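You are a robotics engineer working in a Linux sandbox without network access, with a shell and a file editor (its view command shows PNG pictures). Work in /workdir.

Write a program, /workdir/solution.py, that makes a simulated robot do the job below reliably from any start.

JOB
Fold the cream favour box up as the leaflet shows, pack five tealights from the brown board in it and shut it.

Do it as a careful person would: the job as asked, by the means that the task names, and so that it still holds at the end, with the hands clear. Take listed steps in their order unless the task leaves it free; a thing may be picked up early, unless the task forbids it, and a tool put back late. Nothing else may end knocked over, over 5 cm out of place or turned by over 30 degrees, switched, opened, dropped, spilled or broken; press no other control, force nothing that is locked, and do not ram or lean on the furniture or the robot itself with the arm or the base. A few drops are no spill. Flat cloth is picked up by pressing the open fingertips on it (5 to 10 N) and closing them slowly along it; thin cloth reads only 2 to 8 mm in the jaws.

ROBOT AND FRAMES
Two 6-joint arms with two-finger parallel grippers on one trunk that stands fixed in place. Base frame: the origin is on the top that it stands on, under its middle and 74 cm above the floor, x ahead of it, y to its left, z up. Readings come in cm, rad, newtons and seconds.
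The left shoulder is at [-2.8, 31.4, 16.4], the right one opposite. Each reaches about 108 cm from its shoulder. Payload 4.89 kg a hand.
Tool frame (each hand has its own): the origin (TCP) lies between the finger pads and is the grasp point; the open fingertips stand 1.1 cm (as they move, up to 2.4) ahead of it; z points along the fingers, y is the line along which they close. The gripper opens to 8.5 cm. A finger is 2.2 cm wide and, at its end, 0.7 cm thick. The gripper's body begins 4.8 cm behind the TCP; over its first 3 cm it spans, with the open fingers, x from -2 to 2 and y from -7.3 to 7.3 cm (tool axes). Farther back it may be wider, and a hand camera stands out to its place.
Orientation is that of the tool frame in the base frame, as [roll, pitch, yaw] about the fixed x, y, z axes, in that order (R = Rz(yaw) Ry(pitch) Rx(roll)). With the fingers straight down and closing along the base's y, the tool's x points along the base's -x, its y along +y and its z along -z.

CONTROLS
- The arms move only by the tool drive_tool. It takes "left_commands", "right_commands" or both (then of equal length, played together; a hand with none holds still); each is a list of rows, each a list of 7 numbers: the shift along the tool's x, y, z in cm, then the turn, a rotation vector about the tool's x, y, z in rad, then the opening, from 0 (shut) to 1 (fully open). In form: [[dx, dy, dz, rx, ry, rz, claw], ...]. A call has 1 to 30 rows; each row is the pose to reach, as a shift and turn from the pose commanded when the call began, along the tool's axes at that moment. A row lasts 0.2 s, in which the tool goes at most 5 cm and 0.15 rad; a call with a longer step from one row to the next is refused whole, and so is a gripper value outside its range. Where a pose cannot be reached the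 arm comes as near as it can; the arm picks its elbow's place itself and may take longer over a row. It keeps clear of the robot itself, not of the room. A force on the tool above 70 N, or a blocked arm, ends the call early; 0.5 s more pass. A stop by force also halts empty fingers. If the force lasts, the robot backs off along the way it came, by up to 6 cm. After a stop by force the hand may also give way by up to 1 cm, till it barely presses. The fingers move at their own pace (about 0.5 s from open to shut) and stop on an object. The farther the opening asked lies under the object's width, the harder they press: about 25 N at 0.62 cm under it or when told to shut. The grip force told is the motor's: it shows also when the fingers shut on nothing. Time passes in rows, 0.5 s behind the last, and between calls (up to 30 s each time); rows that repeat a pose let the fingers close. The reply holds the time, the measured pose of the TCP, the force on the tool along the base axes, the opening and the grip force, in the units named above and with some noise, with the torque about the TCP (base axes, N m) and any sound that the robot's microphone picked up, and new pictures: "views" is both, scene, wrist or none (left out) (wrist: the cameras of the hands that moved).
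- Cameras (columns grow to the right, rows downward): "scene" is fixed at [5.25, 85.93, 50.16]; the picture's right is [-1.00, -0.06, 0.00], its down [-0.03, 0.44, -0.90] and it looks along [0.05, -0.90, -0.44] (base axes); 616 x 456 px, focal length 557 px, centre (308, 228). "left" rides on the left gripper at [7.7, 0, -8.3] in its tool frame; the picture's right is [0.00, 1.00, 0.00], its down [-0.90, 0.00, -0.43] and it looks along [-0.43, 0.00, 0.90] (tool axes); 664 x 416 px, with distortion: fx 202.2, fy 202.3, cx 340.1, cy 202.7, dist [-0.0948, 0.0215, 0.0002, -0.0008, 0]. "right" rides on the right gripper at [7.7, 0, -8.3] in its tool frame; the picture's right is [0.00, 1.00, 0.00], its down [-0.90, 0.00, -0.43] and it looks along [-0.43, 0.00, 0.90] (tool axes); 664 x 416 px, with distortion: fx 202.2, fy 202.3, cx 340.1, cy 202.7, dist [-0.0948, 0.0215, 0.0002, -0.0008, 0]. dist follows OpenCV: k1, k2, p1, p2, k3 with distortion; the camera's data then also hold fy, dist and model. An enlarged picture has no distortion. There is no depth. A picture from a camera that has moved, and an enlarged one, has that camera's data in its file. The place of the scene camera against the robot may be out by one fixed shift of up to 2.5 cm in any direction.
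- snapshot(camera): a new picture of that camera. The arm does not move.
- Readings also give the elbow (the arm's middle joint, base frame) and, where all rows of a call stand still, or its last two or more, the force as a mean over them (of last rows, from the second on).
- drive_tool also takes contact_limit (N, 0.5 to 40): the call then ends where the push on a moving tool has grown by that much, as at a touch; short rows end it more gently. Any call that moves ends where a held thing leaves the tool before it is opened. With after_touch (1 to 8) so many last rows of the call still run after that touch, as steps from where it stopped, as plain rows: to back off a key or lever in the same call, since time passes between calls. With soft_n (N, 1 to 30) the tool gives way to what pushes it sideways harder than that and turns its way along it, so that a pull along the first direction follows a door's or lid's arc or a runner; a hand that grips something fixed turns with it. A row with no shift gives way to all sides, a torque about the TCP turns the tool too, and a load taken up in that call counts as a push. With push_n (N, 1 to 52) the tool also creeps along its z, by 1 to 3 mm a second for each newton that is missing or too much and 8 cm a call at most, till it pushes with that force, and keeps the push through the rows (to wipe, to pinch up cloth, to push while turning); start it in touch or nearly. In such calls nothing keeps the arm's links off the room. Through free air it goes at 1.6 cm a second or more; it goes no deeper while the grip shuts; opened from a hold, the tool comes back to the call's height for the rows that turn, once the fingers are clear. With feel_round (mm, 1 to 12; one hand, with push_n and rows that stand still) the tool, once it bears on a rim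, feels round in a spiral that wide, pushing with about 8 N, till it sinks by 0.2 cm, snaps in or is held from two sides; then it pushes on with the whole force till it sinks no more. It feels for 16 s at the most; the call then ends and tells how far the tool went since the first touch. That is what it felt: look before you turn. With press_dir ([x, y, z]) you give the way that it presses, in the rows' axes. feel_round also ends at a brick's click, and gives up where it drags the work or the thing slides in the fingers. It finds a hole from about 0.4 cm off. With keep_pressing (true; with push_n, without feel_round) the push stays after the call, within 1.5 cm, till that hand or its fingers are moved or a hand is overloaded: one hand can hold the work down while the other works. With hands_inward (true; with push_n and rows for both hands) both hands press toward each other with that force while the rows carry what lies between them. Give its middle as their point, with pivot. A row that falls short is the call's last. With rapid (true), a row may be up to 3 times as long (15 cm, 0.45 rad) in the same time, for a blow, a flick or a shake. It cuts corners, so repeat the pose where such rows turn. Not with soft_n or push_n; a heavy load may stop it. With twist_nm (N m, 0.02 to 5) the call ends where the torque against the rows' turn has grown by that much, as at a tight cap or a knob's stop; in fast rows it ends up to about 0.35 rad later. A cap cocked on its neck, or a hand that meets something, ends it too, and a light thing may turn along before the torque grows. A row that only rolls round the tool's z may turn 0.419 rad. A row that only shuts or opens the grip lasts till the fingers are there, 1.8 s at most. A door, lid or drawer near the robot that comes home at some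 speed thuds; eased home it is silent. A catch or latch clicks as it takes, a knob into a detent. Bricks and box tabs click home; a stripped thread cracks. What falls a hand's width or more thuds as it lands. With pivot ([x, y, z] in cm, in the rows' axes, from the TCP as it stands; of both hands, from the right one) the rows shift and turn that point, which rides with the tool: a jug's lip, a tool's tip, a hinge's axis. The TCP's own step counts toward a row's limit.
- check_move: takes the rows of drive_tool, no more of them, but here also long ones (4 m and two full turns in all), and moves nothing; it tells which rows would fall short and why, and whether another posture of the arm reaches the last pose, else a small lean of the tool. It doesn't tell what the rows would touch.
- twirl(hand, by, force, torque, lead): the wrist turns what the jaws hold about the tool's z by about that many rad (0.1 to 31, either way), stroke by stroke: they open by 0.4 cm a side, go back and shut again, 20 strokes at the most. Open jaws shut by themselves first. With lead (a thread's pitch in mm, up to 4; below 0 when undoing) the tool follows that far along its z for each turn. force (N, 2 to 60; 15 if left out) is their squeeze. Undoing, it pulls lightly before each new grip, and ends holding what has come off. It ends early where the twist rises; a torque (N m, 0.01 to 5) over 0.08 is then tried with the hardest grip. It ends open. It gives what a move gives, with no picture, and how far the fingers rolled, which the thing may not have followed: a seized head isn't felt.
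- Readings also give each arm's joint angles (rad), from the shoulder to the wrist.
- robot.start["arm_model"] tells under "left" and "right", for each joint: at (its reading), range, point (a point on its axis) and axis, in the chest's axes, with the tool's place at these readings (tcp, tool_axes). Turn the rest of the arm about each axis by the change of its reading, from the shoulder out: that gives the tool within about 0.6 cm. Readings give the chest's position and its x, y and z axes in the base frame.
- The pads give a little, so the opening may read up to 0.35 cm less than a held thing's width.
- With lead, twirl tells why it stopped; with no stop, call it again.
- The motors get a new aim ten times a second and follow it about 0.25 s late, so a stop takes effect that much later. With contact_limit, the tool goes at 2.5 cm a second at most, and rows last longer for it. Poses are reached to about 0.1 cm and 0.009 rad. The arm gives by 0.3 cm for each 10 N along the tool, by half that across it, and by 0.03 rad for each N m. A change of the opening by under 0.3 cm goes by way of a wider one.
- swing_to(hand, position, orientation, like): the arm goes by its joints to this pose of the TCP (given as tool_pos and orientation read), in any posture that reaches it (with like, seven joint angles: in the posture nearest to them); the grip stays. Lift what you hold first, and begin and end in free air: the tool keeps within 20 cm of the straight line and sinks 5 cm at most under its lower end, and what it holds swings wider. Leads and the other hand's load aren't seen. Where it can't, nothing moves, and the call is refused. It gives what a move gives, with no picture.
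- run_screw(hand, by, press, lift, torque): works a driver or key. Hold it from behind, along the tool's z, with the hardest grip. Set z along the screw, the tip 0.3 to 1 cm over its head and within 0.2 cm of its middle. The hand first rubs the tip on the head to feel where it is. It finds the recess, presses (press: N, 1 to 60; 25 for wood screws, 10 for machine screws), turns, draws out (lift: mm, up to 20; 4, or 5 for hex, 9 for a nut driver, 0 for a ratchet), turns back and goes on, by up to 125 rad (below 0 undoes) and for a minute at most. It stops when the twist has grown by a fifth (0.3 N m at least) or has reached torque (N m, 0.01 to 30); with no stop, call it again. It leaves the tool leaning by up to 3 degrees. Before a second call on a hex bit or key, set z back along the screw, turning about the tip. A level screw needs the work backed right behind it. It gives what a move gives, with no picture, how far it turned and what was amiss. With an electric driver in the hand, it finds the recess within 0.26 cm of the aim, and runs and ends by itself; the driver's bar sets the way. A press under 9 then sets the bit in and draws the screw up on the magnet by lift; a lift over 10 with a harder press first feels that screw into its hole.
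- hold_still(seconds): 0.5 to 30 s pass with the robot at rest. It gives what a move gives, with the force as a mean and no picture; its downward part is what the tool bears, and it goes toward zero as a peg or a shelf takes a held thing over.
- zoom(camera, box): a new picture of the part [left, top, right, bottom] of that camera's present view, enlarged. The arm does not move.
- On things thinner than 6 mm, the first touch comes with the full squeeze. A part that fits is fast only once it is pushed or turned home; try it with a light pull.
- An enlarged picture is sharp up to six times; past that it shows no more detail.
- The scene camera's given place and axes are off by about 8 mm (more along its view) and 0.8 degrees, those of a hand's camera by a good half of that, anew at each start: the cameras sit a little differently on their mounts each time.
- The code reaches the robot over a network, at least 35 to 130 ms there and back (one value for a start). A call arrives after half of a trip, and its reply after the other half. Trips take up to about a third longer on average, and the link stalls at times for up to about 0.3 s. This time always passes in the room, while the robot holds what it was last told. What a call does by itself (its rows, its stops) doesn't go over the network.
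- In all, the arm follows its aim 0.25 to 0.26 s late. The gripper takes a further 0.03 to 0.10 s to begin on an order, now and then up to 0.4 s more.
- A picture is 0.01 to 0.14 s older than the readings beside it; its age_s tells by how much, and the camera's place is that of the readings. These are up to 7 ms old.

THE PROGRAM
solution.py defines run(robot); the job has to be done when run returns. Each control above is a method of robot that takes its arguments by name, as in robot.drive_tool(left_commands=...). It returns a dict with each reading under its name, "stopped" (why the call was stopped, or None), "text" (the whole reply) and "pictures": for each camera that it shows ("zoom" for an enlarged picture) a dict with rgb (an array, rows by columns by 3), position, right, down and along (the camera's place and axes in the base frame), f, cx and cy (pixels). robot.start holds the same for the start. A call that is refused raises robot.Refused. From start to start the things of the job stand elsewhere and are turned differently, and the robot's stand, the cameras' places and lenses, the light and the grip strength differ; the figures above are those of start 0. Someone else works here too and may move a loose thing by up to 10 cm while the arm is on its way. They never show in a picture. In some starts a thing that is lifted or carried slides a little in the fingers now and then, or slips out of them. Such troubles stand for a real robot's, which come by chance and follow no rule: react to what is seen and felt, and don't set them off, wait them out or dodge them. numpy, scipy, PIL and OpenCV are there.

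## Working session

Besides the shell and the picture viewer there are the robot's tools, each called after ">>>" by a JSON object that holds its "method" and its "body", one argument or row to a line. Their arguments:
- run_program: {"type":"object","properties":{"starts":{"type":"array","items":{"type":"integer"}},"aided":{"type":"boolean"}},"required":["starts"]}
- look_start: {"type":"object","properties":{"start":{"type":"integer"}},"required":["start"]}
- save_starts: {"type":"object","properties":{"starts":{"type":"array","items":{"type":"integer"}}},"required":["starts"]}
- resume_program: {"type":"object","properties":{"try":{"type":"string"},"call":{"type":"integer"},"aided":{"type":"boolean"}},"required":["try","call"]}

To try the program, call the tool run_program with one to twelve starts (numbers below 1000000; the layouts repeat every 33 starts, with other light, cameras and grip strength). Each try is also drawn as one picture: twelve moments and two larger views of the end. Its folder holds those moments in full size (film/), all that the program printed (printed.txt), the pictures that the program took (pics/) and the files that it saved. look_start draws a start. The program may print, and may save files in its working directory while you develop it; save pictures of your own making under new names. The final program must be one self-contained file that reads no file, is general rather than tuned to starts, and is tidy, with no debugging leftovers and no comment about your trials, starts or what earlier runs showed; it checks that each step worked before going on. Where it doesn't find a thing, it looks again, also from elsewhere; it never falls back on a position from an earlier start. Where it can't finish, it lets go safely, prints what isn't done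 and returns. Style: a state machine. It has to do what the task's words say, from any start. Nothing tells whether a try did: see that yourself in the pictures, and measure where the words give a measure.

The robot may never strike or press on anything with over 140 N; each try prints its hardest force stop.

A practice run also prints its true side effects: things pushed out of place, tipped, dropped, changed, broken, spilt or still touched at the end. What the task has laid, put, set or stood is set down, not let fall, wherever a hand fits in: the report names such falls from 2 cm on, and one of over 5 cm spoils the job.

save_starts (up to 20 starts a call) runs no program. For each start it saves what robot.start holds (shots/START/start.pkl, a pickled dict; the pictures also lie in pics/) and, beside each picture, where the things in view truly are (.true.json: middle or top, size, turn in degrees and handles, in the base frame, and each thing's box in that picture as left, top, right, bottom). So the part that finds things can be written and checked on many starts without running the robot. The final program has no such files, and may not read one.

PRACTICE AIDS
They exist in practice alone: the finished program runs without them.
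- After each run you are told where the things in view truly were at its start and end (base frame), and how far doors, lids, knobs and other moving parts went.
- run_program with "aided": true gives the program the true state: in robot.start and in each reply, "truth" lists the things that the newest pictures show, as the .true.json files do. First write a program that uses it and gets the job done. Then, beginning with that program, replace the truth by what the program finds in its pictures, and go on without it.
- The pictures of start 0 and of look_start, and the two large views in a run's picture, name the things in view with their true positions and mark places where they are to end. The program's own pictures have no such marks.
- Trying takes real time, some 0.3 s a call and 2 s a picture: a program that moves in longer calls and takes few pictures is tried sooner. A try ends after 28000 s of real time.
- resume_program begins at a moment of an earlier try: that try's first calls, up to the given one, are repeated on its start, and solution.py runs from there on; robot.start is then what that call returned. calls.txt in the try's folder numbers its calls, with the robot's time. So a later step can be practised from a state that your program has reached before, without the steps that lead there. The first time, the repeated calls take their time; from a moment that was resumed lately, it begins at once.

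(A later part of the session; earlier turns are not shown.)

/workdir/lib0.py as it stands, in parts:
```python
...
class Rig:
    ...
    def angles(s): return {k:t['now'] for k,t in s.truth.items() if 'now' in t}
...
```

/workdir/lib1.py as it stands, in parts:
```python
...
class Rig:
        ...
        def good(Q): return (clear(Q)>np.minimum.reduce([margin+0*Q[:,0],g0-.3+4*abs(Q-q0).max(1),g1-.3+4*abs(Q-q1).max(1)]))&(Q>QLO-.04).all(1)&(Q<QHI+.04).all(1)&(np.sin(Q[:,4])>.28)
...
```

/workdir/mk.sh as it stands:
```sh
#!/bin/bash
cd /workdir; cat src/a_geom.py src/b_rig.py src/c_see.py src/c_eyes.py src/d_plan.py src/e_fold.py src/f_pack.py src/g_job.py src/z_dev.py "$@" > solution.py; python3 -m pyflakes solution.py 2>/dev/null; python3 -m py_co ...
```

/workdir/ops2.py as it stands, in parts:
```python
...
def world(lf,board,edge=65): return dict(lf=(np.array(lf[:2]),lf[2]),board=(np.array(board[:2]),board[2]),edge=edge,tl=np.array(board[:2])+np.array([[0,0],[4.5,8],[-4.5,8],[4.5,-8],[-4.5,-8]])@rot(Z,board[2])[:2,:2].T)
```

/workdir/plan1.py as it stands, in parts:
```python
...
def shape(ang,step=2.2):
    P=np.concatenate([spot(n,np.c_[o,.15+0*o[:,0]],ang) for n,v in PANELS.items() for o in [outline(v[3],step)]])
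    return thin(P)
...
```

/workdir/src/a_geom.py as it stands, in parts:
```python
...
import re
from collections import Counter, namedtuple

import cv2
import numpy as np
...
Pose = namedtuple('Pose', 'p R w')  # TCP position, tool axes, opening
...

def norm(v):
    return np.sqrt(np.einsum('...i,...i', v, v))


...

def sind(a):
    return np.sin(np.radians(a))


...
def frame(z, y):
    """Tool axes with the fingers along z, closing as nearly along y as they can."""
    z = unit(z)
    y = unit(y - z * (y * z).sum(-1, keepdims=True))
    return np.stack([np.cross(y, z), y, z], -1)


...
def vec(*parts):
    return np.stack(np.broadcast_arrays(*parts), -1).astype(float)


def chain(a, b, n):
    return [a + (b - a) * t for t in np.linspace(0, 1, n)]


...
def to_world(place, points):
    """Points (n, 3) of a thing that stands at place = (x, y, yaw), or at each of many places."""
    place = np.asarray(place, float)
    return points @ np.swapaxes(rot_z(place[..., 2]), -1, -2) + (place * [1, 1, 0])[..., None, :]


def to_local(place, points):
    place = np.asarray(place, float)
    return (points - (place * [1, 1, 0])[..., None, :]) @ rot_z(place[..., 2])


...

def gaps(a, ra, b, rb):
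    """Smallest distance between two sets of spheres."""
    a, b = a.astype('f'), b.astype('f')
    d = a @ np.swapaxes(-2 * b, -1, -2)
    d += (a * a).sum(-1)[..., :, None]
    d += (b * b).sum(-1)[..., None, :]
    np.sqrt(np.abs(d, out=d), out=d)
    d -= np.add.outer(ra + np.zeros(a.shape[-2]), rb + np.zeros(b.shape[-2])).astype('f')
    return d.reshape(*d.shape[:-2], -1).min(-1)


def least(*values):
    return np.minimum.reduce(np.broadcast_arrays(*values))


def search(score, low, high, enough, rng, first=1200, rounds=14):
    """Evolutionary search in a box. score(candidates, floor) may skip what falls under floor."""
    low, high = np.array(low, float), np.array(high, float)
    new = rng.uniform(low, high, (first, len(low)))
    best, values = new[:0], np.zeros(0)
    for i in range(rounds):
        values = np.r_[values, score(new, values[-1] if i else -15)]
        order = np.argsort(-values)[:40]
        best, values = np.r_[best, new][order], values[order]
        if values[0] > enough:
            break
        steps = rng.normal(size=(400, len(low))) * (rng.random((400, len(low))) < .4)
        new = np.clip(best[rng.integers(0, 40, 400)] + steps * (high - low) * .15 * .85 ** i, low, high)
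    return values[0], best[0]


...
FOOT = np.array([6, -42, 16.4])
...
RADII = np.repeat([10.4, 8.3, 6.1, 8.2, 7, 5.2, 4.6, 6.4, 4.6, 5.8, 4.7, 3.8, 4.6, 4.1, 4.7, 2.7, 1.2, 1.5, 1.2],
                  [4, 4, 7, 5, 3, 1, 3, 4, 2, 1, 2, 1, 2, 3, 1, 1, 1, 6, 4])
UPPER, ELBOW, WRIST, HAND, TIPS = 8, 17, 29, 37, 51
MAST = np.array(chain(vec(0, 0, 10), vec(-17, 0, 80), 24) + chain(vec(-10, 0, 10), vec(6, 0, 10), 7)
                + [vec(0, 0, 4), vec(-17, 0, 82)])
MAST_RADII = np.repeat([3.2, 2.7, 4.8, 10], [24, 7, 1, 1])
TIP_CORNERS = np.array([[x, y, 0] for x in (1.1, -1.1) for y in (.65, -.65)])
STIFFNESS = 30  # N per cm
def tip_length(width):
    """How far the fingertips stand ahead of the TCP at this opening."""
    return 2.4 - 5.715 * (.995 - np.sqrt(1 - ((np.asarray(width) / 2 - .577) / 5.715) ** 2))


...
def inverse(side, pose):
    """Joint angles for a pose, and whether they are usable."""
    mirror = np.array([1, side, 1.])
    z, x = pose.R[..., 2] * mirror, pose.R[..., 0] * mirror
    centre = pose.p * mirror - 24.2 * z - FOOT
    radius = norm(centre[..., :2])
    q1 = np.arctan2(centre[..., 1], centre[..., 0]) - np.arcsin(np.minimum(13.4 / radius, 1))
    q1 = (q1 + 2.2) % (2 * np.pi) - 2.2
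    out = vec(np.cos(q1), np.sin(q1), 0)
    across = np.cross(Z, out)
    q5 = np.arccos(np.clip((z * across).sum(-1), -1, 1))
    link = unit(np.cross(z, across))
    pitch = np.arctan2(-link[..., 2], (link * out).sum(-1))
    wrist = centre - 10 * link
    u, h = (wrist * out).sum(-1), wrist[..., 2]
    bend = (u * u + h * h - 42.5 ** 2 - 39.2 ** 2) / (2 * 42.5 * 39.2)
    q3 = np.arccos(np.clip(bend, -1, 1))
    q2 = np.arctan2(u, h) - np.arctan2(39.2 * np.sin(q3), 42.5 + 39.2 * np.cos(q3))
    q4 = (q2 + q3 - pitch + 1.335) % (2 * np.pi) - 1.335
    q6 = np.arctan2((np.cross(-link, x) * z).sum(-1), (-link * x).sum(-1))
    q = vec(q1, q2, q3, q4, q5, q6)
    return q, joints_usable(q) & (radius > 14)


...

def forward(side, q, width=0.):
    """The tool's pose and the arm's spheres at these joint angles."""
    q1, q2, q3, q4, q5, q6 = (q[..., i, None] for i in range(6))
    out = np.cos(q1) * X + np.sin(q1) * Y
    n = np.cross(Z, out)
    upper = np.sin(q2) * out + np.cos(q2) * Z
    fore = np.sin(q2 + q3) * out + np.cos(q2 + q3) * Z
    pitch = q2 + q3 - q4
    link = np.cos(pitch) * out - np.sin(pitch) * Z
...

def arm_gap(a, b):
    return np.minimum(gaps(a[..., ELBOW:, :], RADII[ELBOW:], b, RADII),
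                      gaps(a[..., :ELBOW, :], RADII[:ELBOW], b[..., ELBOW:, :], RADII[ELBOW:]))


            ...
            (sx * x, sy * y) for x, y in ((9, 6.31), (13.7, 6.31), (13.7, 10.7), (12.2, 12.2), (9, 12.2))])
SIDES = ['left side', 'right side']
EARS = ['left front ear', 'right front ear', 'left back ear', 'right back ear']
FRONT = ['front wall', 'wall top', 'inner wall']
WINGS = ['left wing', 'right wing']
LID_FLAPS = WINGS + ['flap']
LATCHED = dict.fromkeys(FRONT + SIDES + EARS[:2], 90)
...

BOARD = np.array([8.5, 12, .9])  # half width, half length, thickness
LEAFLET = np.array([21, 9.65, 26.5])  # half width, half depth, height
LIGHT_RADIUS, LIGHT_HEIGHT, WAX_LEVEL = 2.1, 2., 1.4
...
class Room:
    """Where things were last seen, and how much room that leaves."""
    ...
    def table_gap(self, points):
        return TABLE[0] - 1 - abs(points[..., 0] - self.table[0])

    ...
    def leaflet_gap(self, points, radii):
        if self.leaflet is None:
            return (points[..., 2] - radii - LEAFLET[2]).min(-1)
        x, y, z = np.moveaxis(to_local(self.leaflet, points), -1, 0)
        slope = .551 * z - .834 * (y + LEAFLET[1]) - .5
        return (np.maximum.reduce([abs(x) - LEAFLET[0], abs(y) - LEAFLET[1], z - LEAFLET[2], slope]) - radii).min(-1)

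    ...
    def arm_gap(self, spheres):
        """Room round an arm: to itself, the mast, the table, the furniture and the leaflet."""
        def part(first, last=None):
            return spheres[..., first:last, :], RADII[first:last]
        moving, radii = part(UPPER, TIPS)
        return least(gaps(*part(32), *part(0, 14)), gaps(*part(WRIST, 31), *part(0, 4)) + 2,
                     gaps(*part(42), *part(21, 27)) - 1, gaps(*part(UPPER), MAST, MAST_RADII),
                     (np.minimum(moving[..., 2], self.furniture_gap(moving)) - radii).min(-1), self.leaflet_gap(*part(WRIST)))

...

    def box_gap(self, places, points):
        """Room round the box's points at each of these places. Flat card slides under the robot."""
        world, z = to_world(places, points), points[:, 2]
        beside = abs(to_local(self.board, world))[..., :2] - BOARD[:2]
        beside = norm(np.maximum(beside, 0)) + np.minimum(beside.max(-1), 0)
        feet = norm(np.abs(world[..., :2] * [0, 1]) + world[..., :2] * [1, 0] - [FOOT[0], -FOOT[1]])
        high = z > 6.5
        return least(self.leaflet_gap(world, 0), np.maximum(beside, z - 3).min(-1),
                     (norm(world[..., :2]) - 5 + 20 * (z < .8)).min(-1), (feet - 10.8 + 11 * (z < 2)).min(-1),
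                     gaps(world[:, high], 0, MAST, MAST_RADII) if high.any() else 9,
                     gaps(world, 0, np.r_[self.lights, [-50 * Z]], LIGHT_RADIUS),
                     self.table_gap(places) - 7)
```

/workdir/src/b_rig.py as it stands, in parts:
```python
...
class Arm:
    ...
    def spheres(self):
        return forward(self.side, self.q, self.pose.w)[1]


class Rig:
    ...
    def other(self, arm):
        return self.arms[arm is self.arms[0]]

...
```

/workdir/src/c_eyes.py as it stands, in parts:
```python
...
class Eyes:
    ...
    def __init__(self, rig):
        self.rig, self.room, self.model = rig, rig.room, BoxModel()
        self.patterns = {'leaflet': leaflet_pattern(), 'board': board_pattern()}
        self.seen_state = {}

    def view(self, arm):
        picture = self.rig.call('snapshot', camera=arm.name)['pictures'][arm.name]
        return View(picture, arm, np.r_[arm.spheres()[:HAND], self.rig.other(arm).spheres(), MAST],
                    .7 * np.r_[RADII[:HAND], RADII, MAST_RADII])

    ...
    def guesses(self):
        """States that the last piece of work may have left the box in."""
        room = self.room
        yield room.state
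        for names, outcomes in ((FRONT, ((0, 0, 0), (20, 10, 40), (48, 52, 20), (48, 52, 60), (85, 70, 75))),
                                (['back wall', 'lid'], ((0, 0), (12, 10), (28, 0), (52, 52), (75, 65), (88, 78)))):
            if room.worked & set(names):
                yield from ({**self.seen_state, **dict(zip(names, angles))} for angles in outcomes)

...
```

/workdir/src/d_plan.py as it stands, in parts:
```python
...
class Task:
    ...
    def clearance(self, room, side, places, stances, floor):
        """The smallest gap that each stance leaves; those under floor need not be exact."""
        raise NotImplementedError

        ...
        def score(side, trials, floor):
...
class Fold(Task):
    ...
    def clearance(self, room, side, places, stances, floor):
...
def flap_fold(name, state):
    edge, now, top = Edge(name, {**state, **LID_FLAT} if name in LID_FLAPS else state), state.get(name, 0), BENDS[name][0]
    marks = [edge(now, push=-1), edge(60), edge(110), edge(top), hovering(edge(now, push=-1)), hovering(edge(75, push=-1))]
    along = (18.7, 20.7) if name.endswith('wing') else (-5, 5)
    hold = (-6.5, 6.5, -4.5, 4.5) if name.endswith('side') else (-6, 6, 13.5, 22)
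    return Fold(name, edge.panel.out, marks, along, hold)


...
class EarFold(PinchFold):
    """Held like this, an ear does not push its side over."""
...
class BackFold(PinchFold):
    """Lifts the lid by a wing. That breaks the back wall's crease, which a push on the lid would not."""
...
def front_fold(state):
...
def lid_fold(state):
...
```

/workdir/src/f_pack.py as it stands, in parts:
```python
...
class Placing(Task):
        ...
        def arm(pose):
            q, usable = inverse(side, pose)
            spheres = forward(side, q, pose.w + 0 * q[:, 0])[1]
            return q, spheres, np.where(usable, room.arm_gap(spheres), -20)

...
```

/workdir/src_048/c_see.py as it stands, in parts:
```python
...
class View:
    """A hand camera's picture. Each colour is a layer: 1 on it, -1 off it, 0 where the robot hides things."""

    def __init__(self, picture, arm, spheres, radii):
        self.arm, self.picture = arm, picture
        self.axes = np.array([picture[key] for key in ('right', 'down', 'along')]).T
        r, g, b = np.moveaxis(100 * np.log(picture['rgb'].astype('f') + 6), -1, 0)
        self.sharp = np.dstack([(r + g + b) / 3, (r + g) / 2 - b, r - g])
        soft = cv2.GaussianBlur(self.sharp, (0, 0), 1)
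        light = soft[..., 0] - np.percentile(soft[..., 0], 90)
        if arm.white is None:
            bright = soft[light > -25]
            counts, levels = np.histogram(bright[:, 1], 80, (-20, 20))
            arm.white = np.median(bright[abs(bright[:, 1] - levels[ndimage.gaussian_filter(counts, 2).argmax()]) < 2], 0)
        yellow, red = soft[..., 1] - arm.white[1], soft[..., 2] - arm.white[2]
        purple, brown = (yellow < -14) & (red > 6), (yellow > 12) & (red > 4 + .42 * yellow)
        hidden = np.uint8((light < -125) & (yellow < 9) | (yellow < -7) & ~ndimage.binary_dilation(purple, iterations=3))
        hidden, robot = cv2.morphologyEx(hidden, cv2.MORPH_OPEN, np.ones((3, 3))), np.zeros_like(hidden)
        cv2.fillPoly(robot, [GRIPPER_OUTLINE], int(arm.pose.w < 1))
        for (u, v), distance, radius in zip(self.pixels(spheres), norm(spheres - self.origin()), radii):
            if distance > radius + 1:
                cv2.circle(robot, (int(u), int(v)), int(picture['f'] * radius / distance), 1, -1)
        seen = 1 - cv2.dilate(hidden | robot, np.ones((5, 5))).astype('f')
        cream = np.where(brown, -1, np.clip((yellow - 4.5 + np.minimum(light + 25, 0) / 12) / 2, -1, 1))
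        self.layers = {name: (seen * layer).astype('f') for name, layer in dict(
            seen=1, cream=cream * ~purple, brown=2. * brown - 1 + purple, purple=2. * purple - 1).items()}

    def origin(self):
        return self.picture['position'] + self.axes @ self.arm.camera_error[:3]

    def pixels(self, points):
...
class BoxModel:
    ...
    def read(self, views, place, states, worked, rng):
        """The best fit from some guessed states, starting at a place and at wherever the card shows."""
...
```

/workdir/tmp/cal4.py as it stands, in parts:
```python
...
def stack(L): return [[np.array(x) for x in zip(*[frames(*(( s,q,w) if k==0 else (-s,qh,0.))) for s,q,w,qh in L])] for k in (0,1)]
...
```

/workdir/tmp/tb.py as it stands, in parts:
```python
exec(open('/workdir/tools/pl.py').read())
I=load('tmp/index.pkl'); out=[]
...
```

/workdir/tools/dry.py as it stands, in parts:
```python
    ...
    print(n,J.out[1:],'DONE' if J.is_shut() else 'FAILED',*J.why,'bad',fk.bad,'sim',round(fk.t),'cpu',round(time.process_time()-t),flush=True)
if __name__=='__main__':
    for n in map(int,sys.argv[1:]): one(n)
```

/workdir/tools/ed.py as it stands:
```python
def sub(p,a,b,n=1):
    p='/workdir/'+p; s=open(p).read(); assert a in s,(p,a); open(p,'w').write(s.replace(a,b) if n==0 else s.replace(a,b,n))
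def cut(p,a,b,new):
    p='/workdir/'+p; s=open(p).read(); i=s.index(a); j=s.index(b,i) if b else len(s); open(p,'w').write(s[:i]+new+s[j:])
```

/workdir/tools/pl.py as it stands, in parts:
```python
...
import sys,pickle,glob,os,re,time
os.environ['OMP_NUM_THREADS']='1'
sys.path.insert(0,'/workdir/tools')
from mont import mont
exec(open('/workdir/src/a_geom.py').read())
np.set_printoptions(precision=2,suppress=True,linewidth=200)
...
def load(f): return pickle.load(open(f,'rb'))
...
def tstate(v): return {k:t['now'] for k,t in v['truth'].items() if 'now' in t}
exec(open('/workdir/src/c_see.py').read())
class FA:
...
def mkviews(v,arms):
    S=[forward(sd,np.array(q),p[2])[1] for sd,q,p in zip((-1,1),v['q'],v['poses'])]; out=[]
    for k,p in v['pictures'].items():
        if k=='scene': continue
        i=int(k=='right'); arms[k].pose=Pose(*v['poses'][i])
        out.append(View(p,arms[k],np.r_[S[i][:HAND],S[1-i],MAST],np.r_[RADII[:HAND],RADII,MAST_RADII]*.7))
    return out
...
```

```bash
cd /workdir && cp src/a_geom.py tmp/a_geom_old.py && python3 - <<'E'
import sys; sys.path.insert(0,'/workdir/tools')
from ed import *
A='src/a_geom.py'
sub(A,"def sind(a):",'''def dot(a, b):
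    return np.einsum('...i,...i', a, b)


def cross(a, b):
    return a[..., [1, 2, 0]] * b[..., [2, 0, 1]] - a[..., [2, 0, 1]] * b[..., [1, 2, 0]]


def sind(a):''')
sub(A,"""def norm(v):
    return np.sqrt(np.einsum('...i,...i', v, v))
""","""def norm(v):
    return np.sqrt(dot(v, v))
""")
cut(A,"def gaps(a, ra","def search(",'''def gaps(a, ra, b, rb):
    """Smallest distance between two sets of spheres; either may be a batch of sets."""
    a, b = a.astype('f'), b.astype('f')
    a = np.concatenate([a, dot(a, a)[..., None], np.ones_like(a[..., :1])], -1)
    b = np.concatenate([-2 * b, np.ones_like(b[..., :1]), dot(b, b)[..., None] + .003], -1)
    if b.ndim == 2 and np.isscalar(rb):
        return (np.sqrt((b @ a.reshape(-1, 5).T).min(0)).reshape(a.shape[:-1]) - ra).min(-1) - rb
    d = a @ np.swapaxes(b, -1, -2).copy()
    d = np.sqrt(d, out=d).reshape(*d.shape[:-2], -1)
    d -= np.add.outer(ra + np.zeros(a.shape[-2]), rb + np.zeros(b.shape[-2])).astype('f').ravel()
    return d.min(-1)


def least(*values):
    return reduce(np.minimum, values)


''')
sub(A,"from collections import Counter, namedtuple\n","from collections import Counter, namedtuple\nfrom functools import reduce\n")
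cut(A,"MAST = np.array(","TIP_CORNERS",'''MAST = [(np.array(points), radius) for points, radius in (
    (chain(vec(0, 0, 10), vec(-17, 0, 80), 24), 3.2), (chain(vec(-10, 0, 10), vec(6, 0, 10), 7), 2.7),
    ([vec(0, 0, 4)], 4.8), ([vec(-17, 0, 82)], 10))]
''')
cut(A,"def forward(","def arm_gap(a, b)",'''def sphere_weights():
    """The spheres' middles as weights of the vectors that forward lists."""
    foot, up, n, upper, fore, link, x, y, z, wy, wz, ahead = np.eye(12)
    shoulder, elbow = foot + 13.8 * n, foot + .7 * n + 42.5 * upper
    wrist1 = elbow + 39.2 * fore
    wrist2 = wrist1 + 12.7 * n
    wrist3 = wrist2 + 10 * link
    tcp = wrist3 + 24.2 * z
    tip = tcp + ahead
    return np.array(
        chain(foot - 10 * up, foot + 2 * up, 4) + chain(shoulder - 10 * n, shoulder + 2 * n, 4)
        + chain(shoulder + 4 * upper, shoulder + 40 * upper, 9) + chain(elbow + 2 * n, elbow + 14 * n, 3)
        + chain(elbow + fore, elbow + 36 * fore, 9) + chain(wrist1 - 2 * n, wrist1 + 12 * n, 4)
        + [wrist2 - 1.8 * n - 3 * link] + chain(wrist2 + 3 * link, wrist2 + 11 * link, 3)
        + chain(wrist3 - 2 * z, wrist3 + 15.5 * z, 5)
        + [tcp - x - 11 * z, tcp + 8.2 * x - 9.4 * z, tcp + 5.5 * x - 12 * z]
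        + [point for s in (1, -1) for point in chain(tip + s * (wy / 2 + 1.8 * y) - 5.3 * z,
                                                     tcp + s * (4.9 * y + .08 * wy) - 6.6 * z - .28 * wz, 3)]
        + [tip + s * (wy / 2 + .3 * y) - h * z for s in (1, -1) for h in (1.2, 3)] + [tcp])


SPHERE_WEIGHTS = sphere_weights()


def forward(side, q, width=0.):
    """The tool's pose and the arm's spheres at these joint angles."""
    q1, q2, q3, q4, q5, q6 = (q[..., i, None] for i in range(6))
    out = np.cos(q1) * X + np.sin(q1) * Y
    n = cross(Z, out)
    upper = np.sin(q2) * out + np.cos(q2) * Z
    fore = np.sin(q2 + q3) * out + np.cos(q2 + q3) * Z
    pitch = q2 + q3 - q4
    link = np.cos(pitch) * out - np.sin(pitch) * Z
    z = n * np.cos(q5) - (np.sin(pitch) * out + np.cos(pitch) * Z) * np.sin(q5)
    x = -link * np.cos(q6) - cross(z, link) * np.sin(q6)
    y, w = cross(z, x), np.asarray(width, float)[..., None]
    parts = np.broadcast_arrays(FOOT, Z, n, upper, fore, link, x, y, z, w * y, w * z, tip_length(w) * z)
    parts = np.stack(parts, -2) * [1, side, 1]
    points, x, z = SPHERE_WEIGHTS @ parts, parts[..., 6, :], parts[..., 8, :]
    return Pose(points[..., -1, :], np.stack([x, cross(z, x), z], -1), width), points[..., :-1, :]


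def mast_gap(points, radii):
    return least(*(gaps(points, radii, *part) for part in MAST))


''')
sub(A,"gaps(*part(UPPER), MAST, MAST_RADII)","mast_gap(*part(UPPER))")
sub(A,"gaps(world[:, high], 0, MAST, MAST_RADII)","mast_gap(world[:, high], 0)")
sub(A,"(np.maximum.reduce([abs(x) - LEAFLET[0], abs(y) - LEAFLET[1], z - LEAFLET[2], slope]) - radii)","(reduce(np.maximum, (abs(x) - LEAFLET[0], abs(y) - LEAFLET[1], z - LEAFLET[2], slope)) - radii)")
s=open('/workdir/'+A).read()
s=s.replace("np.cross(","cross(")
for a,b in (("(y * z).sum(-1, keepdims=True)","dot(y, z)[..., None]"),("(z * across).sum(-1)","dot(z, across)"),("(link * out).sum(-1)","dot(link, out)"),("(wrist * out).sum(-1)","dot(wrist, out)"),("(cross(-link, x) * z).sum(-1), (-link * x).sum(-1)","dot(cross(x, link), z), -dot(link, x)")):
    assert a in s,a; s=s.replace(a,b)
open('/workdir/'+A,'w').write(s)
for f in ('c_see','d_plan','e_fold','f_pack','c_eyes'):
    s=open(f'/workdir/src/{f}.py').read(); open(f'/workdir/src/{f}.py','w').write(s.replace('np.cross(','cross('))
sub('src/c_eyes.py',"""        return View(picture, arm, np.r_[arm.spheres()[:HAND], self.rig.other(arm).spheres(), MAST],
                    .7 * np.r_[RADII[:HAND], RADII, MAST_RADII])""","""        return View(picture, arm, [(arm.spheres()[:HAND], RADII[:HAND]), (self.rig.other(arm).spheres(), RADII), *MAST])""")
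sub('src/c_see.py',"def __init__(self, picture, arm, spheres, radii):","def __init__(self, picture, arm, robot_parts):")
sub('src/c_see.py',"""        for (u, v), distance, radius in zip(self.pixels(spheres), norm(spheres - self.origin()), radii):
            if distance > radius + 1:
                cv2.circle(robot, (int(u), int(v)), int(picture['f'] * radius / distance), 1, -1)
""","""        for spheres, radii in robot_parts:
            for (u, v), size in zip(self.pixels(spheres), .7 * radii / norm(spheres - self.origin())):
                if size < .8:
                    cv2.circle(robot, (int(u), int(v)), int(picture['f'] * size), 1, -1)
""")
sub('tools/pl.py',"np.r_[S[i][:HAND],S[1-i],MAST],np.r_[RADII[:HAND],RADII,MAST_RADII]*.7)","[(S[i][:HAND],RADII[:HAND]),(S[1-i],RADII),*MAST])")
E
cat > tmp/t1.py <<'E'
import numpy as np
O={};N={}
exec(open('/workdir/tmp/a_geom_old.py').read(),O); exec(open('/workdir/src/a_geom.py').read(),N)
r=np.random.default_rng(0); q=r.uniform(O['JOINT_LOW'],O['JOINT_HIGH'],(500,6)); w=r.uniform(0,8,500)
for s in(1,-1):
    a,b=O['forward'](s,q,w),N['forward'](s,q,w); print(abs(a[1]-b[1]).max(),abs(a[0].R-b[0].R).max(),abs(a[0].p-b[0].p).max(), abs(O['inverse'](s,a[0])[0]-N['inverse'](s,a[0])[0]).max())
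    print(abs(O['Room']().arm_gap(a[1])-N['Room']().arm_gap(a[1])).max(), abs(O['arm_gap'](a[1],a[1][::-1]*[1,-1,1])-N['arm_gap'](a[1],a[1][::-1]*[1,-1,1])).max())
E
python3 tmp/t1.py; python3 tmp/p1.py
```

```text
4.263256414560601e-14 0.0 3.552713678800501e-14 8.881784197001252e-16
0.0015020489692689765 0.00084400177
4.263256414560601e-14 0.0 3.552713678800501e-14 8.881784197001252e-16
0.0015020489692689765 0.00084400177
171 311 [43, 56, 78, 74, 43, 76, 76, 76, 61, 61, 61, 61, 61]
(np.float64(-11.2264252241473), array([  11.7,   27.3, -168. ]))
7.398237096000003
   plan 423 1 0.0 7.4
   search 125 2 0.02 7.39
   <lambda> 442 24 0.0 7.37
   score 429 24 0.0 7.37
   clearance 511 24 0.14 7.36
   reach 502 324 0.04 4.96
   gaps 108 3522 2.72 4.77
   arm_gap 367 324 0.07 2.94
   arm_gap 244 300 0.02 1.7
   mast_gap 240 325 0.01 1.61
   <genexpr> 241 1625 0.01 1.59
   dot 34 10458 0.12 0.84
   einsum 1057 10458 0.03 0.68
   <built-in method numpy._core._multiarray_umath.c_einsum> 0 10458 0.65 0.65
   <method 'min' of 'numpy.ndarray' objects> 0 6128 0.03 0.51
   <method 'reduce' of 'numpy.ufunc' objects> 0 6810 0.48 0.48
(np.float64(2.17154297824046), array([  23.37323487,   23.64412307, -195.3190416 ]))
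24.63088531900001
   plan 423 1 0.0 24.63
   search 125 2 0.03 24.63
   <lambda> 442 44 0.0 24.58
   score 429 44 0.04 24.58
   clearance 511 44 0.27 15.52
   gaps 108 7002 6.8 11.88
   reach 502 616 0.09 10.37
   box_gap 380 134 2.2 9.01
   arm_gap 367 616 0.15 6.39
   mast_gap 240 661 0.02 3.85
   <genexpr> 241 3305 0.03 3.82
   arm_gap 244 572 0.03 3.78
   dot 34 20918 0.27 2.77
   einsum 1057 20918 0.07 2.43
   <method 'reduce' of 'numpy.ufunc' objects> 0 14374 2.43 2.43
   <built-in method numpy._core._multiarray_umath.c_einsum> 0 20918 2.36 2.36
```

```bash
cd /workdir && python3 - <<'E'
import sys; sys.path.insert(0,'/workdir/tools')
from ed import *
A='src/a_geom.py'
cut(A,"MAST = [(np","TIP_CORNERS",'''MAST = [((0, 10), (-17, 80), 3.15), ((-10, 10), (6, 10), 2.7), ((0, 3.9), (0, 4), 4.8), ((-17, 82), (-17, 83), 10)]  # rods in x, z
''')
cut(A,"def mast_gap(","def arm_gap(a, b)",'''def components(points):
    return np.ascontiguousarray(np.moveaxis(points, -1, 0), 'f')


def mast_gap(points, radii):
    x, y, z = components(points)
    distances = []
    for (x0, z0), (x1, z1), radius in MAST:
        dx, dz = x1 - x0, z1 - z0
        t = np.clip(((x - x0) * dx + (z - z0) * dz) / (dx * dx + dz * dz), 0, 1)
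        distances.append(np.sqrt((x - x0 - t * dx) ** 2 + y * y + (z - z0 - t * dz) ** 2) - radius)
    return (least(*distances) - radii).min(-1)


''')
sub(A,"x, y, z = np.moveaxis(to_local(self.leaflet, points), -1, 0)","x, y, z = components(to_local(self.leaflet, points))")
sub(A,"""        slope = .551 * z - .834 * (y + LEAFLET[1]) - .5
""","""        slope = .551 * z - .834 * (y + LEAFLET[1]) - .5
""")
sub(A,"LEAFLET = np.array([21, 9.65, 26.5])","LEAFLET = 21, 9.65, 26.5")
sub(A,"BOARD = np.array([8.5, 12, .9])","BOARD = 8.5, 12, .9")
cut(A,"    def box_gap(self","",'''    def box_gap(self, places, points):
        """Room round the box's points at each of these places. Flat card slides under the robot."""
        world = to_world(places, points)
        (x, y, z), (u, v, _) = components(world), components(to_local(self.board, world))
        u, v = abs(u) - BOARD[0], abs(v) - BOARD[1]
        board = np.maximum(np.where(least(u, v) > 0, np.sqrt(u * u + v * v), np.maximum(u, v)), z - 3)
        feet = np.sqrt((x - 6) ** 2 + (abs(y) - 42) ** 2) - 10.8
        stand = least(np.where(z < 2, 9, feet), np.where(z < .8, 9, np.sqrt(x * x + y * y) - 5))
        high = points[:, 2] > 6.5
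        return least(self.leaflet_gap(world, 0), least(board, stand).min(-1), mast_gap(world[:, high], 0) if high.any() else 9,
                     gaps(world, 0, np.r_[self.lights, [-50 * Z]], LIGHT_RADIUS), self.table_gap(places) - 7)


''')
sub('src/c_eyes.py',"""        return View(picture, arm, [(arm.spheres()[:HAND], RADII[:HAND]), (self.rig.other(arm).spheres(), RADII), *MAST])""",
"""        mast = [(np.insert(np.linspace(a, b, 20), 1, 0, 1), radius) for a, b, radius in MAST]
        return View(picture, arm, [(arm.spheres()[:HAND], RADII[:HAND]), (self.rig.other(arm).spheres(), RADII), *mast])""")
sub('tools/pl.py',"*MAST])","*[(np.insert(np.linspace(a,b,20),1,0,1),r) for a,b,r in MAST]])")
E
python3 tmp/t1.py;  python3 tmp/t2.py; python3 tmp/p1.py | grep -v "^  "
cat > tmp/map.py <<'E'
import sys,os,time
os.environ['OMP_NUM_THREADS']='1'
exec(open('/workdir/src/a_geom.py').read()+open('/workdir/src/d_plan.py').read())
T=Room(); T.board=vec(0,-200,0); T.leaflet=vec(200,0,-90); T.table=vec(28,0); T.furniture_gap=lambda p:99
S1=dict.fromkeys(SIDES,90); S1.update(dict.fromkeys(EARS,-28)); S2=dict.fromkeys(SIDES+EARS,88); S3={**S2,**LATCHED}; S4={**S3,**dict.fromkeys(WINGS,92),'flap':76}; S5={**S4,'back wall':25}
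tasks=dict(side=lambda:flap_fold('left side',{}),fear=lambda:EarFold('left front ear',S1),bear=lambda:EarFold('left back ear',S1),front=lambda:front_fold(S2),wing=lambda:flap_fold('left wing',S3),flap=lambda:flap_fold('flap',S3),back=lambda:BackFold('left wing',S4),lid=lambda:lid_fold(S5))
if __name__=='__main__':
  for name in sys.argv[1:]:
    f=tasks[name](); rng=np.random.default_rng(0); print(name,'yaw',*[f'{a:4d}' for a in range(-180,180,30)])
    for x,y in [(14,0),(22,0),(30,0),(14,12),(22,12),(30,12),(14,24),(22,24)]+([] if name in('front','flap','lid') else [(14,-12),(22,-12),(22,-24)]):
        row=[]
        for yaw in range(-180,180,30):
            place=vec(x,y,yaw)[None]; best=(-30,0)
            for side in (1,-1):
                v=search(lambda s,fl:f.clearance(T,side,place,s,fl) if 0 else f.clearance(T,side,np.repeat(place,len(s),0),s,fl),*f.bounds,1.5,rng,500,1)[0]
                if v>-7 and v<1.5: v=search(lambda s,fl:f.clearance(T,side,np.repeat(place,len(s),0),s,fl),*f.bounds,1.5,rng,500,7)[0]
                best=max(best,(v,side))
                if v>1.5: break
            row.append(f'{"RL"[best[1]<0]}{"+" if best[0]>1.3 else int(max(-9,best[0]))}'.rjust(4))
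        print(f'{x:3d},{y:3d}  ',*row,flush=True)
E
(python3 tmp/map.py front side fear back > tmp/map1.txt &); timeout 500 python3 tmp/map.py lid bear wing flap > tmp/map2.txt; cat tmp/map1.txt tmp/map2.txt
```

```text
4.263256414560601e-14 0.0 3.552713678800501e-14 8.881784197001252e-16
0.6908576011657708 0.00084400177
4.263256414560601e-14 0.0 3.552713678800501e-14 8.881784197001252e-16
0.6908576011657708 0.00084400177
fwd 1.91 inv 1.19 pair 8.54 room 6.96 mast 2.27 leaf 1.67 furn 0.51 dot 0.38 self 1.61
fwd 1.82 inv 1.15 pair 10.41 room 7.45 mast 1.77 leaf 1.29 furn 0.39 dot 0.36 self 1.59
171 311 [43, 56, 78, 74, 43, 76, 76, 76, 61, 61, 61, 61, 61]
(np.float64(-11.2264252241473), array([  11.7,   27.3, -168. ]))
5.8049322690000045
(np.float64(2.167779734910765), array([  22.48620687,   22.96056736, -195.77916825]))
16.607457258
front yaw -180 -150 -120  -90  -60  -30    0   30   60   90  120  150
 14,  0     L+   R0   L0  R-4   R0   L0   R+   R+   R+   R1   L+   L+
 22,  0     L+   L+   L+  R-2   R+   R+   R+   R+   R+   R+   R+   R+
 30,  0     L+   R+   R+   L0   R+   R+   R+   R+   R+   R+   R+   R+
 14, 12     R0  R-4   L+   L0  L-2  R-1   R+   R+   R+   R+   R+   L1
 22, 12     L1  R-2   L+   L+  L-2   R+   R+   R+   R+   R+   R+   R+
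 30, 12     L+   L1   R+   R+   R+   R+   R+   R+   R+   R+   R+   R+
 14, 24    R-7  R-9  R-8   L0   L+   L0   L0   R0   L0   R+   R0   L0
 22, 24    L-2  R-7  R-7   L+   L+   R+   R+   R+   R1   R+   R+   R+
side yaw -180 -150 -120  -90  -60  -30    0   30   60   90  120  150
 14,  0     R+   R+   L+   L+   L+   L+  R-1   R+   R+   R+   R+   R+
 22,  0     R+   R+   R+   R+   R+   R+   L0   R+   R+   R+   R+   R+
 30,  0     R+   R+   R+   R+   R+   R+   R+   R+   R+   R+   R+   R+
 14, 12     R+   R+   R+   L+   L+   L+   L+   L0   R0   R+   R+   R+
 22, 12     R+   R+   R+   R+   L+   R+   R+   R+   R+   R+   R+   R+
 30, 12     R+   R+   R+   R+   R+   R+   R+   R+   R+   R+   R+   R+
 14, 24     R+   R+   R+   R0  R-8   L+   L+   L+   L+   R+   R+   R+
 22, 24     R+   R+   R+   R+   R0   L0   L+   R+   R+   R+   R+   R+
 14,-12     R+   R+   R+   L+   L0   R0   R+   R+   R+   R+   R+   R+
 22,-12     R+   R+   R+   R+   R+   R+   R+   R+   R+   R+   R+   R+
 22,-24     R+   R+   R+   R+   R+   R+   R+   R0  L-2   R+   R+   R+
fear yaw -180 -150 -120  -90  -60  -30    0   30   60   90  120  150
 14,  0     L+   L+   R+   L0  R-3  R-4  L-2   R1   R+   R+   R+   R+
 22,  0     R+   R+   R+   R+   R0  R-2   L+   R+   R+   R+   R+   R+
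 30,  0     R+   R+   R+   R+   R+   R+   R+   R+   R+   R+   R+   L+
 14, 12     L+  L-1  R-4  R-3   L+   L+  R-2   R0   R+   R+   R+   R+
 22, 12     L+   L+   R0  R-2   R+   R+   L0   R+   R+   R+   R+   R+
 30, 12     R+   R+   R+   R+   R+   R+   L+   R+   R+   R+   R+   R+
 14, 24    L-9  R-4  R-9  R-9  R-7  R-4   L0   R+   R+   R+   R+   R+
 22, 24     L+  R-1  R-4  R-8  R-7  R-1   L0   R+   R+   R+   R+   R+
 14,-12     L+   R+  R-1  L-3   R0   R+  L-1  L-2   L1   R+   R+   L+
 22,-12     R+   R+   R+   L+   R+   R+   L+   L+   R+   R+   R+   L+
 22,-24     L+   R+   R+   R+   L0  L-3  L-4  L-3  R-9   L+   L+   R+
back yaw -180 -150 -120  -90  -60  -30    0   30   60   90  120  150
 14,  0     R+   R+   R+   R+   L+  L-1   L0  L-3  R-5  R-1   R+   R+
 22,  0     R+   R+   R+   R+   R+   L+   L+   L+  L-4   R0   R+   R+
 30,  0     R+   R+   R+   R+   R+   L+   L+   R+  R-1   R+   R+   R+
 14, 12     R+   R+   R0   R1   L+  R-4  R-3  L-2   L+  R-3  R-3   R+
 22, 12     R+   R+   R+   R+   L+   L+   R0  L-1   L0  R-3   R0   R+
lid yaw -180 -150 -120  -90  -60  -30    0   30   60   90  120  150
 14,  0     R+   R+   R+   L1   L+   L+   L+   L+   L+  R-3   R+   R+
 22,  0     R+   R+   R+   R+   L+   L+   L+   L+   L+  R-3   R+   R+
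 30,  0     R+   R+   R+   R+   R+   R+   L+   L+   R+  R-2   R+   R+
 14, 12     R+   R+   R+   R+   R+   L+  L-2  L-1   L+   L+  R-2   R+
 22, 12     R+   R+   R+   R+   R+   L+   L+  R-5   L+   L+  R-3   R+
 30, 12     R+   R+   R+   R+   R+   R+   L+   R0   L+   R+   R0   R+
 14, 24    L-1  L-8   R+   R+   R+   R+  R-3  R-8   L0   L+   L+  L-2
 22, 24     R1  R-1   R+   R+   R+   R+   L+  R-9  L-4   L+   L+   R0
bear yaw -180 -150 -120  -90  -60  -30    0   30   60   90  120  150
 14,  0     R+   R+   R+   R+   L+   L1  R-2  L-4  L-3   R0   L+   R+
 22,  0     R+   R+   R+   R+   L+   R+   R+  L-2   L0   R+   R+   R+
 30,  0     R+   R+   R+   R+   L+   R+   R+   R+   R+   R+   R+   R+
 14, 12     R+   R+   R+   R+   R0  R-2  R-1   L+   L0  R-3  L-1   R+
 22, 12     R+   R+   R+   R+   L+   R1   R+   R+   L+   R+   L+   R+
 30, 12     R+   R+   R+   R+   L+   R+   R+   R+   R+   R+   R+   R+
 14, 24     R+   R+   R+   R0  R-7  R-8  R-8  R-5  R-2   L+   R+   R+
 22, 24     R+   R+   R+   R+  L-9  R-3  R-5  R-3   R0   R+   L+   R+
 14,-12     R+   R+   L+   L+   L1   L0  L-2   R+   R+  L-4  L-4   L0
 22,-12     R+   R+   R+   R+   L+   R+   R0   R+   R+  L-2   L0   R+
 22,-24     R+   R+   R+   L+   R+   R+   R0  L-1  L-4  L-7  L-7   L0
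wing yaw -180 -150 -120  -90  -60  -30    0   30   60   90  120  150
 14,  0     R+   R+   R+   R+   R+   L+   L+  L-1  L-4  R-1   R0   L+
 22,  0     R+   R+   R+   R+   R+   R+   R+   L+  R-4   R0   R1   R+
 30,  0     R+   R+   R+   R+   R+   R+   R+   R+  R-2   R+   R+   R+
 14, 12     R+   R+   R+   R+   L+  R-4  R-7  L-2  L-3  L-4  R-2   L+
 22, 12     R+   R+   R+   R+   R+   R0  R-3   L+   L0  R-4   R0   R+
 30, 12     R+   R+   R+   R+   R+   R+   R0   L+   L+   R0   R+   R+
 14, 24     R+   R+   R+   R+   L+  R-7  R-9  R-9  R-3   L0  R-1   R0
 22, 24     R+   R+   R+   R+   L+   L+  R-9  R-9  R-2   R1   R+   R+
 14,-12     L0   R+   R+   R+   R+   R+   L0  L-3  R-3   R0  L-3  L-1
 22,-12     R0   R+   R+   R+   R+   R+   R+  R-3   R0  L-2  L-1   L1
 22,-24    L-2   R+   R+   R+   R+   R+   L0   R+   R+  L-8  L-9  L-7
flap yaw -180 -150 -120  -90  -60  -30    0   30   60   90  120  150
 14,  0     R+   R+   R+   R+   R+   R+   L+   L+  L-3  R-9  R-3   R+
 22,  0     R+   R+   R+   R+   R+   R+   R+   L+   L+  L-2   R+   R+
 30,  0     R+   R+   R+   R1   R+   R+   R+   L+   L+  R-1   R+   R+
 14, 12     R+   R+   R+   R+   R+   R+   R0  R-7  L-4  L-9  R-4   R+
 22, 12     R+   R+   R+   R+   R+   R+   R+  R-7   L+  L-2  R-1   R+
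 30, 12     R+   R+   R+   R1   R+   R+   R+  R-1   L+   L+   R1   R+
 14, 24     R+   R+   R+   R+   R+   L+  L-9  R-9  L-5  R-9  L-3  R-2
 22, 24     R+   R+   R+   R+   R+   L+   L+  R-9  R-8  L-2   L0   R+
```

```bash
cd /workdir && cat > tmp/traj.py <<'E'
import sys
sys.argv=sys.argv[:2]; seed=int(sys.argv[1]); __name__='x'
exec(open('/workdir/tmp/map.py').read())
import pickle
rng=np.random.default_rng(seed); out=[]; t0=time.time()
F={k:f() for k,f in tasks.items()}
def search2(score, low, high, rng, first, n, keep, rounds, decay):
    new = rng.uniform(low, high, (first, len(low))); best, values = new[:0], np.zeros(0); tr=[]; t=time.process_time()
    for i in range(rounds):
        values = np.r_[values, score(new, values[-1] if i else -12)]
        order = np.argsort(-values)[:keep]; best, values = np.r_[best, new][order], values[order]; tr.append((values[0],time.process_time()-t))
        if values[0]>2.2 or i==2 and values[0]<-7: break
        steps = rng.normal(size=(n, len(low))) * (rng.random((n, len(low))) < .4)
        new = np.clip(best[rng.integers(0, keep, n)] + steps * (high - low) * .15 * decay ** i, low, high)
    return tr
while time.time()-t0<270:
    name=rng.choice(list(F)); f=F[name]; place=rng.uniform([10,0,-180],[28,24,180])[None]; side=rng.choice([1,-1])
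    sc=lambda s,fl:f.clearance(T,side,np.repeat(place,len(s),0),s,fl)
    out.append((name,[search2(sc,*f.bounds,rng,*p) for p in ((1200,400,40,12,.85),(500,150,12,14,.88),(300,100,5,14,.9))]))
pickle.dump(out,open(f'/workdir/tmp/traj{seed}.pkl','wb'))
E
(python3 tmp/traj.py 1 &); python3 tmp/traj.py 2; sleep 8; python3 - <<'E'
import pickle,numpy as np
np.set_printoptions(precision=1,suppress=True,linewidth=200)
o=pickle.load(open('/workdir/tmp/traj1.pkl','rb'))+pickle.load(open('/workdir/tmp/traj2.pkl','rb')); print(len(o))
fin=np.array([[t[-1] for t in r] for _,r in o]); good=fin[:,:,0].max(1)>1.3; print('feasible',good.sum(),'found',(fin[good][:,:,0]>1.3).sum(0),'time good',fin[good][:,:,1].mean(0),'time bad',fin[~good][:,:,1].mean(0))
for k in range(3):
    tr=np.array([[r[k][min(i,len(r[k])-1)][0] for i in range(12)] for _,r in o if r[k][-1][0]>1.3]); print(k,'min',tr.min(0),'\n  5%',np.percentile(tr,5,0))
E
```

```text
201
feasible 105 found [105 102 102] time good [0.7 0.5 0.4] time bad [1.7 1.  0.8]
0 min [-1.6 -0.1  0.4  0.5  0.7  0.9  1.3  1.3  1.3  1.3  1.3  1.3] 
  5% [-0.2  0.8  1.2  1.5  1.6  1.6  1.7  1.8  1.8  1.8  1.8  1.8]
1 min [-3.  -1.3  0.2  0.4  0.4  0.5  0.6  0.7  0.9  0.9  1.   1.1] 
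  5% [-0.3  0.6  1.   1.6  1.8  1.8  2.   2.   2.   2.   2.   2. ]
2 min [-3.7 -1.6 -0.7  0.5  0.9  0.9  1.1  1.2  1.2  1.3  1.3  1.3] 
  5% [-1.   0.1  0.9  1.5  1.6  1.7  1.7  1.7  1.8  1.8  1.8  1.8]
```

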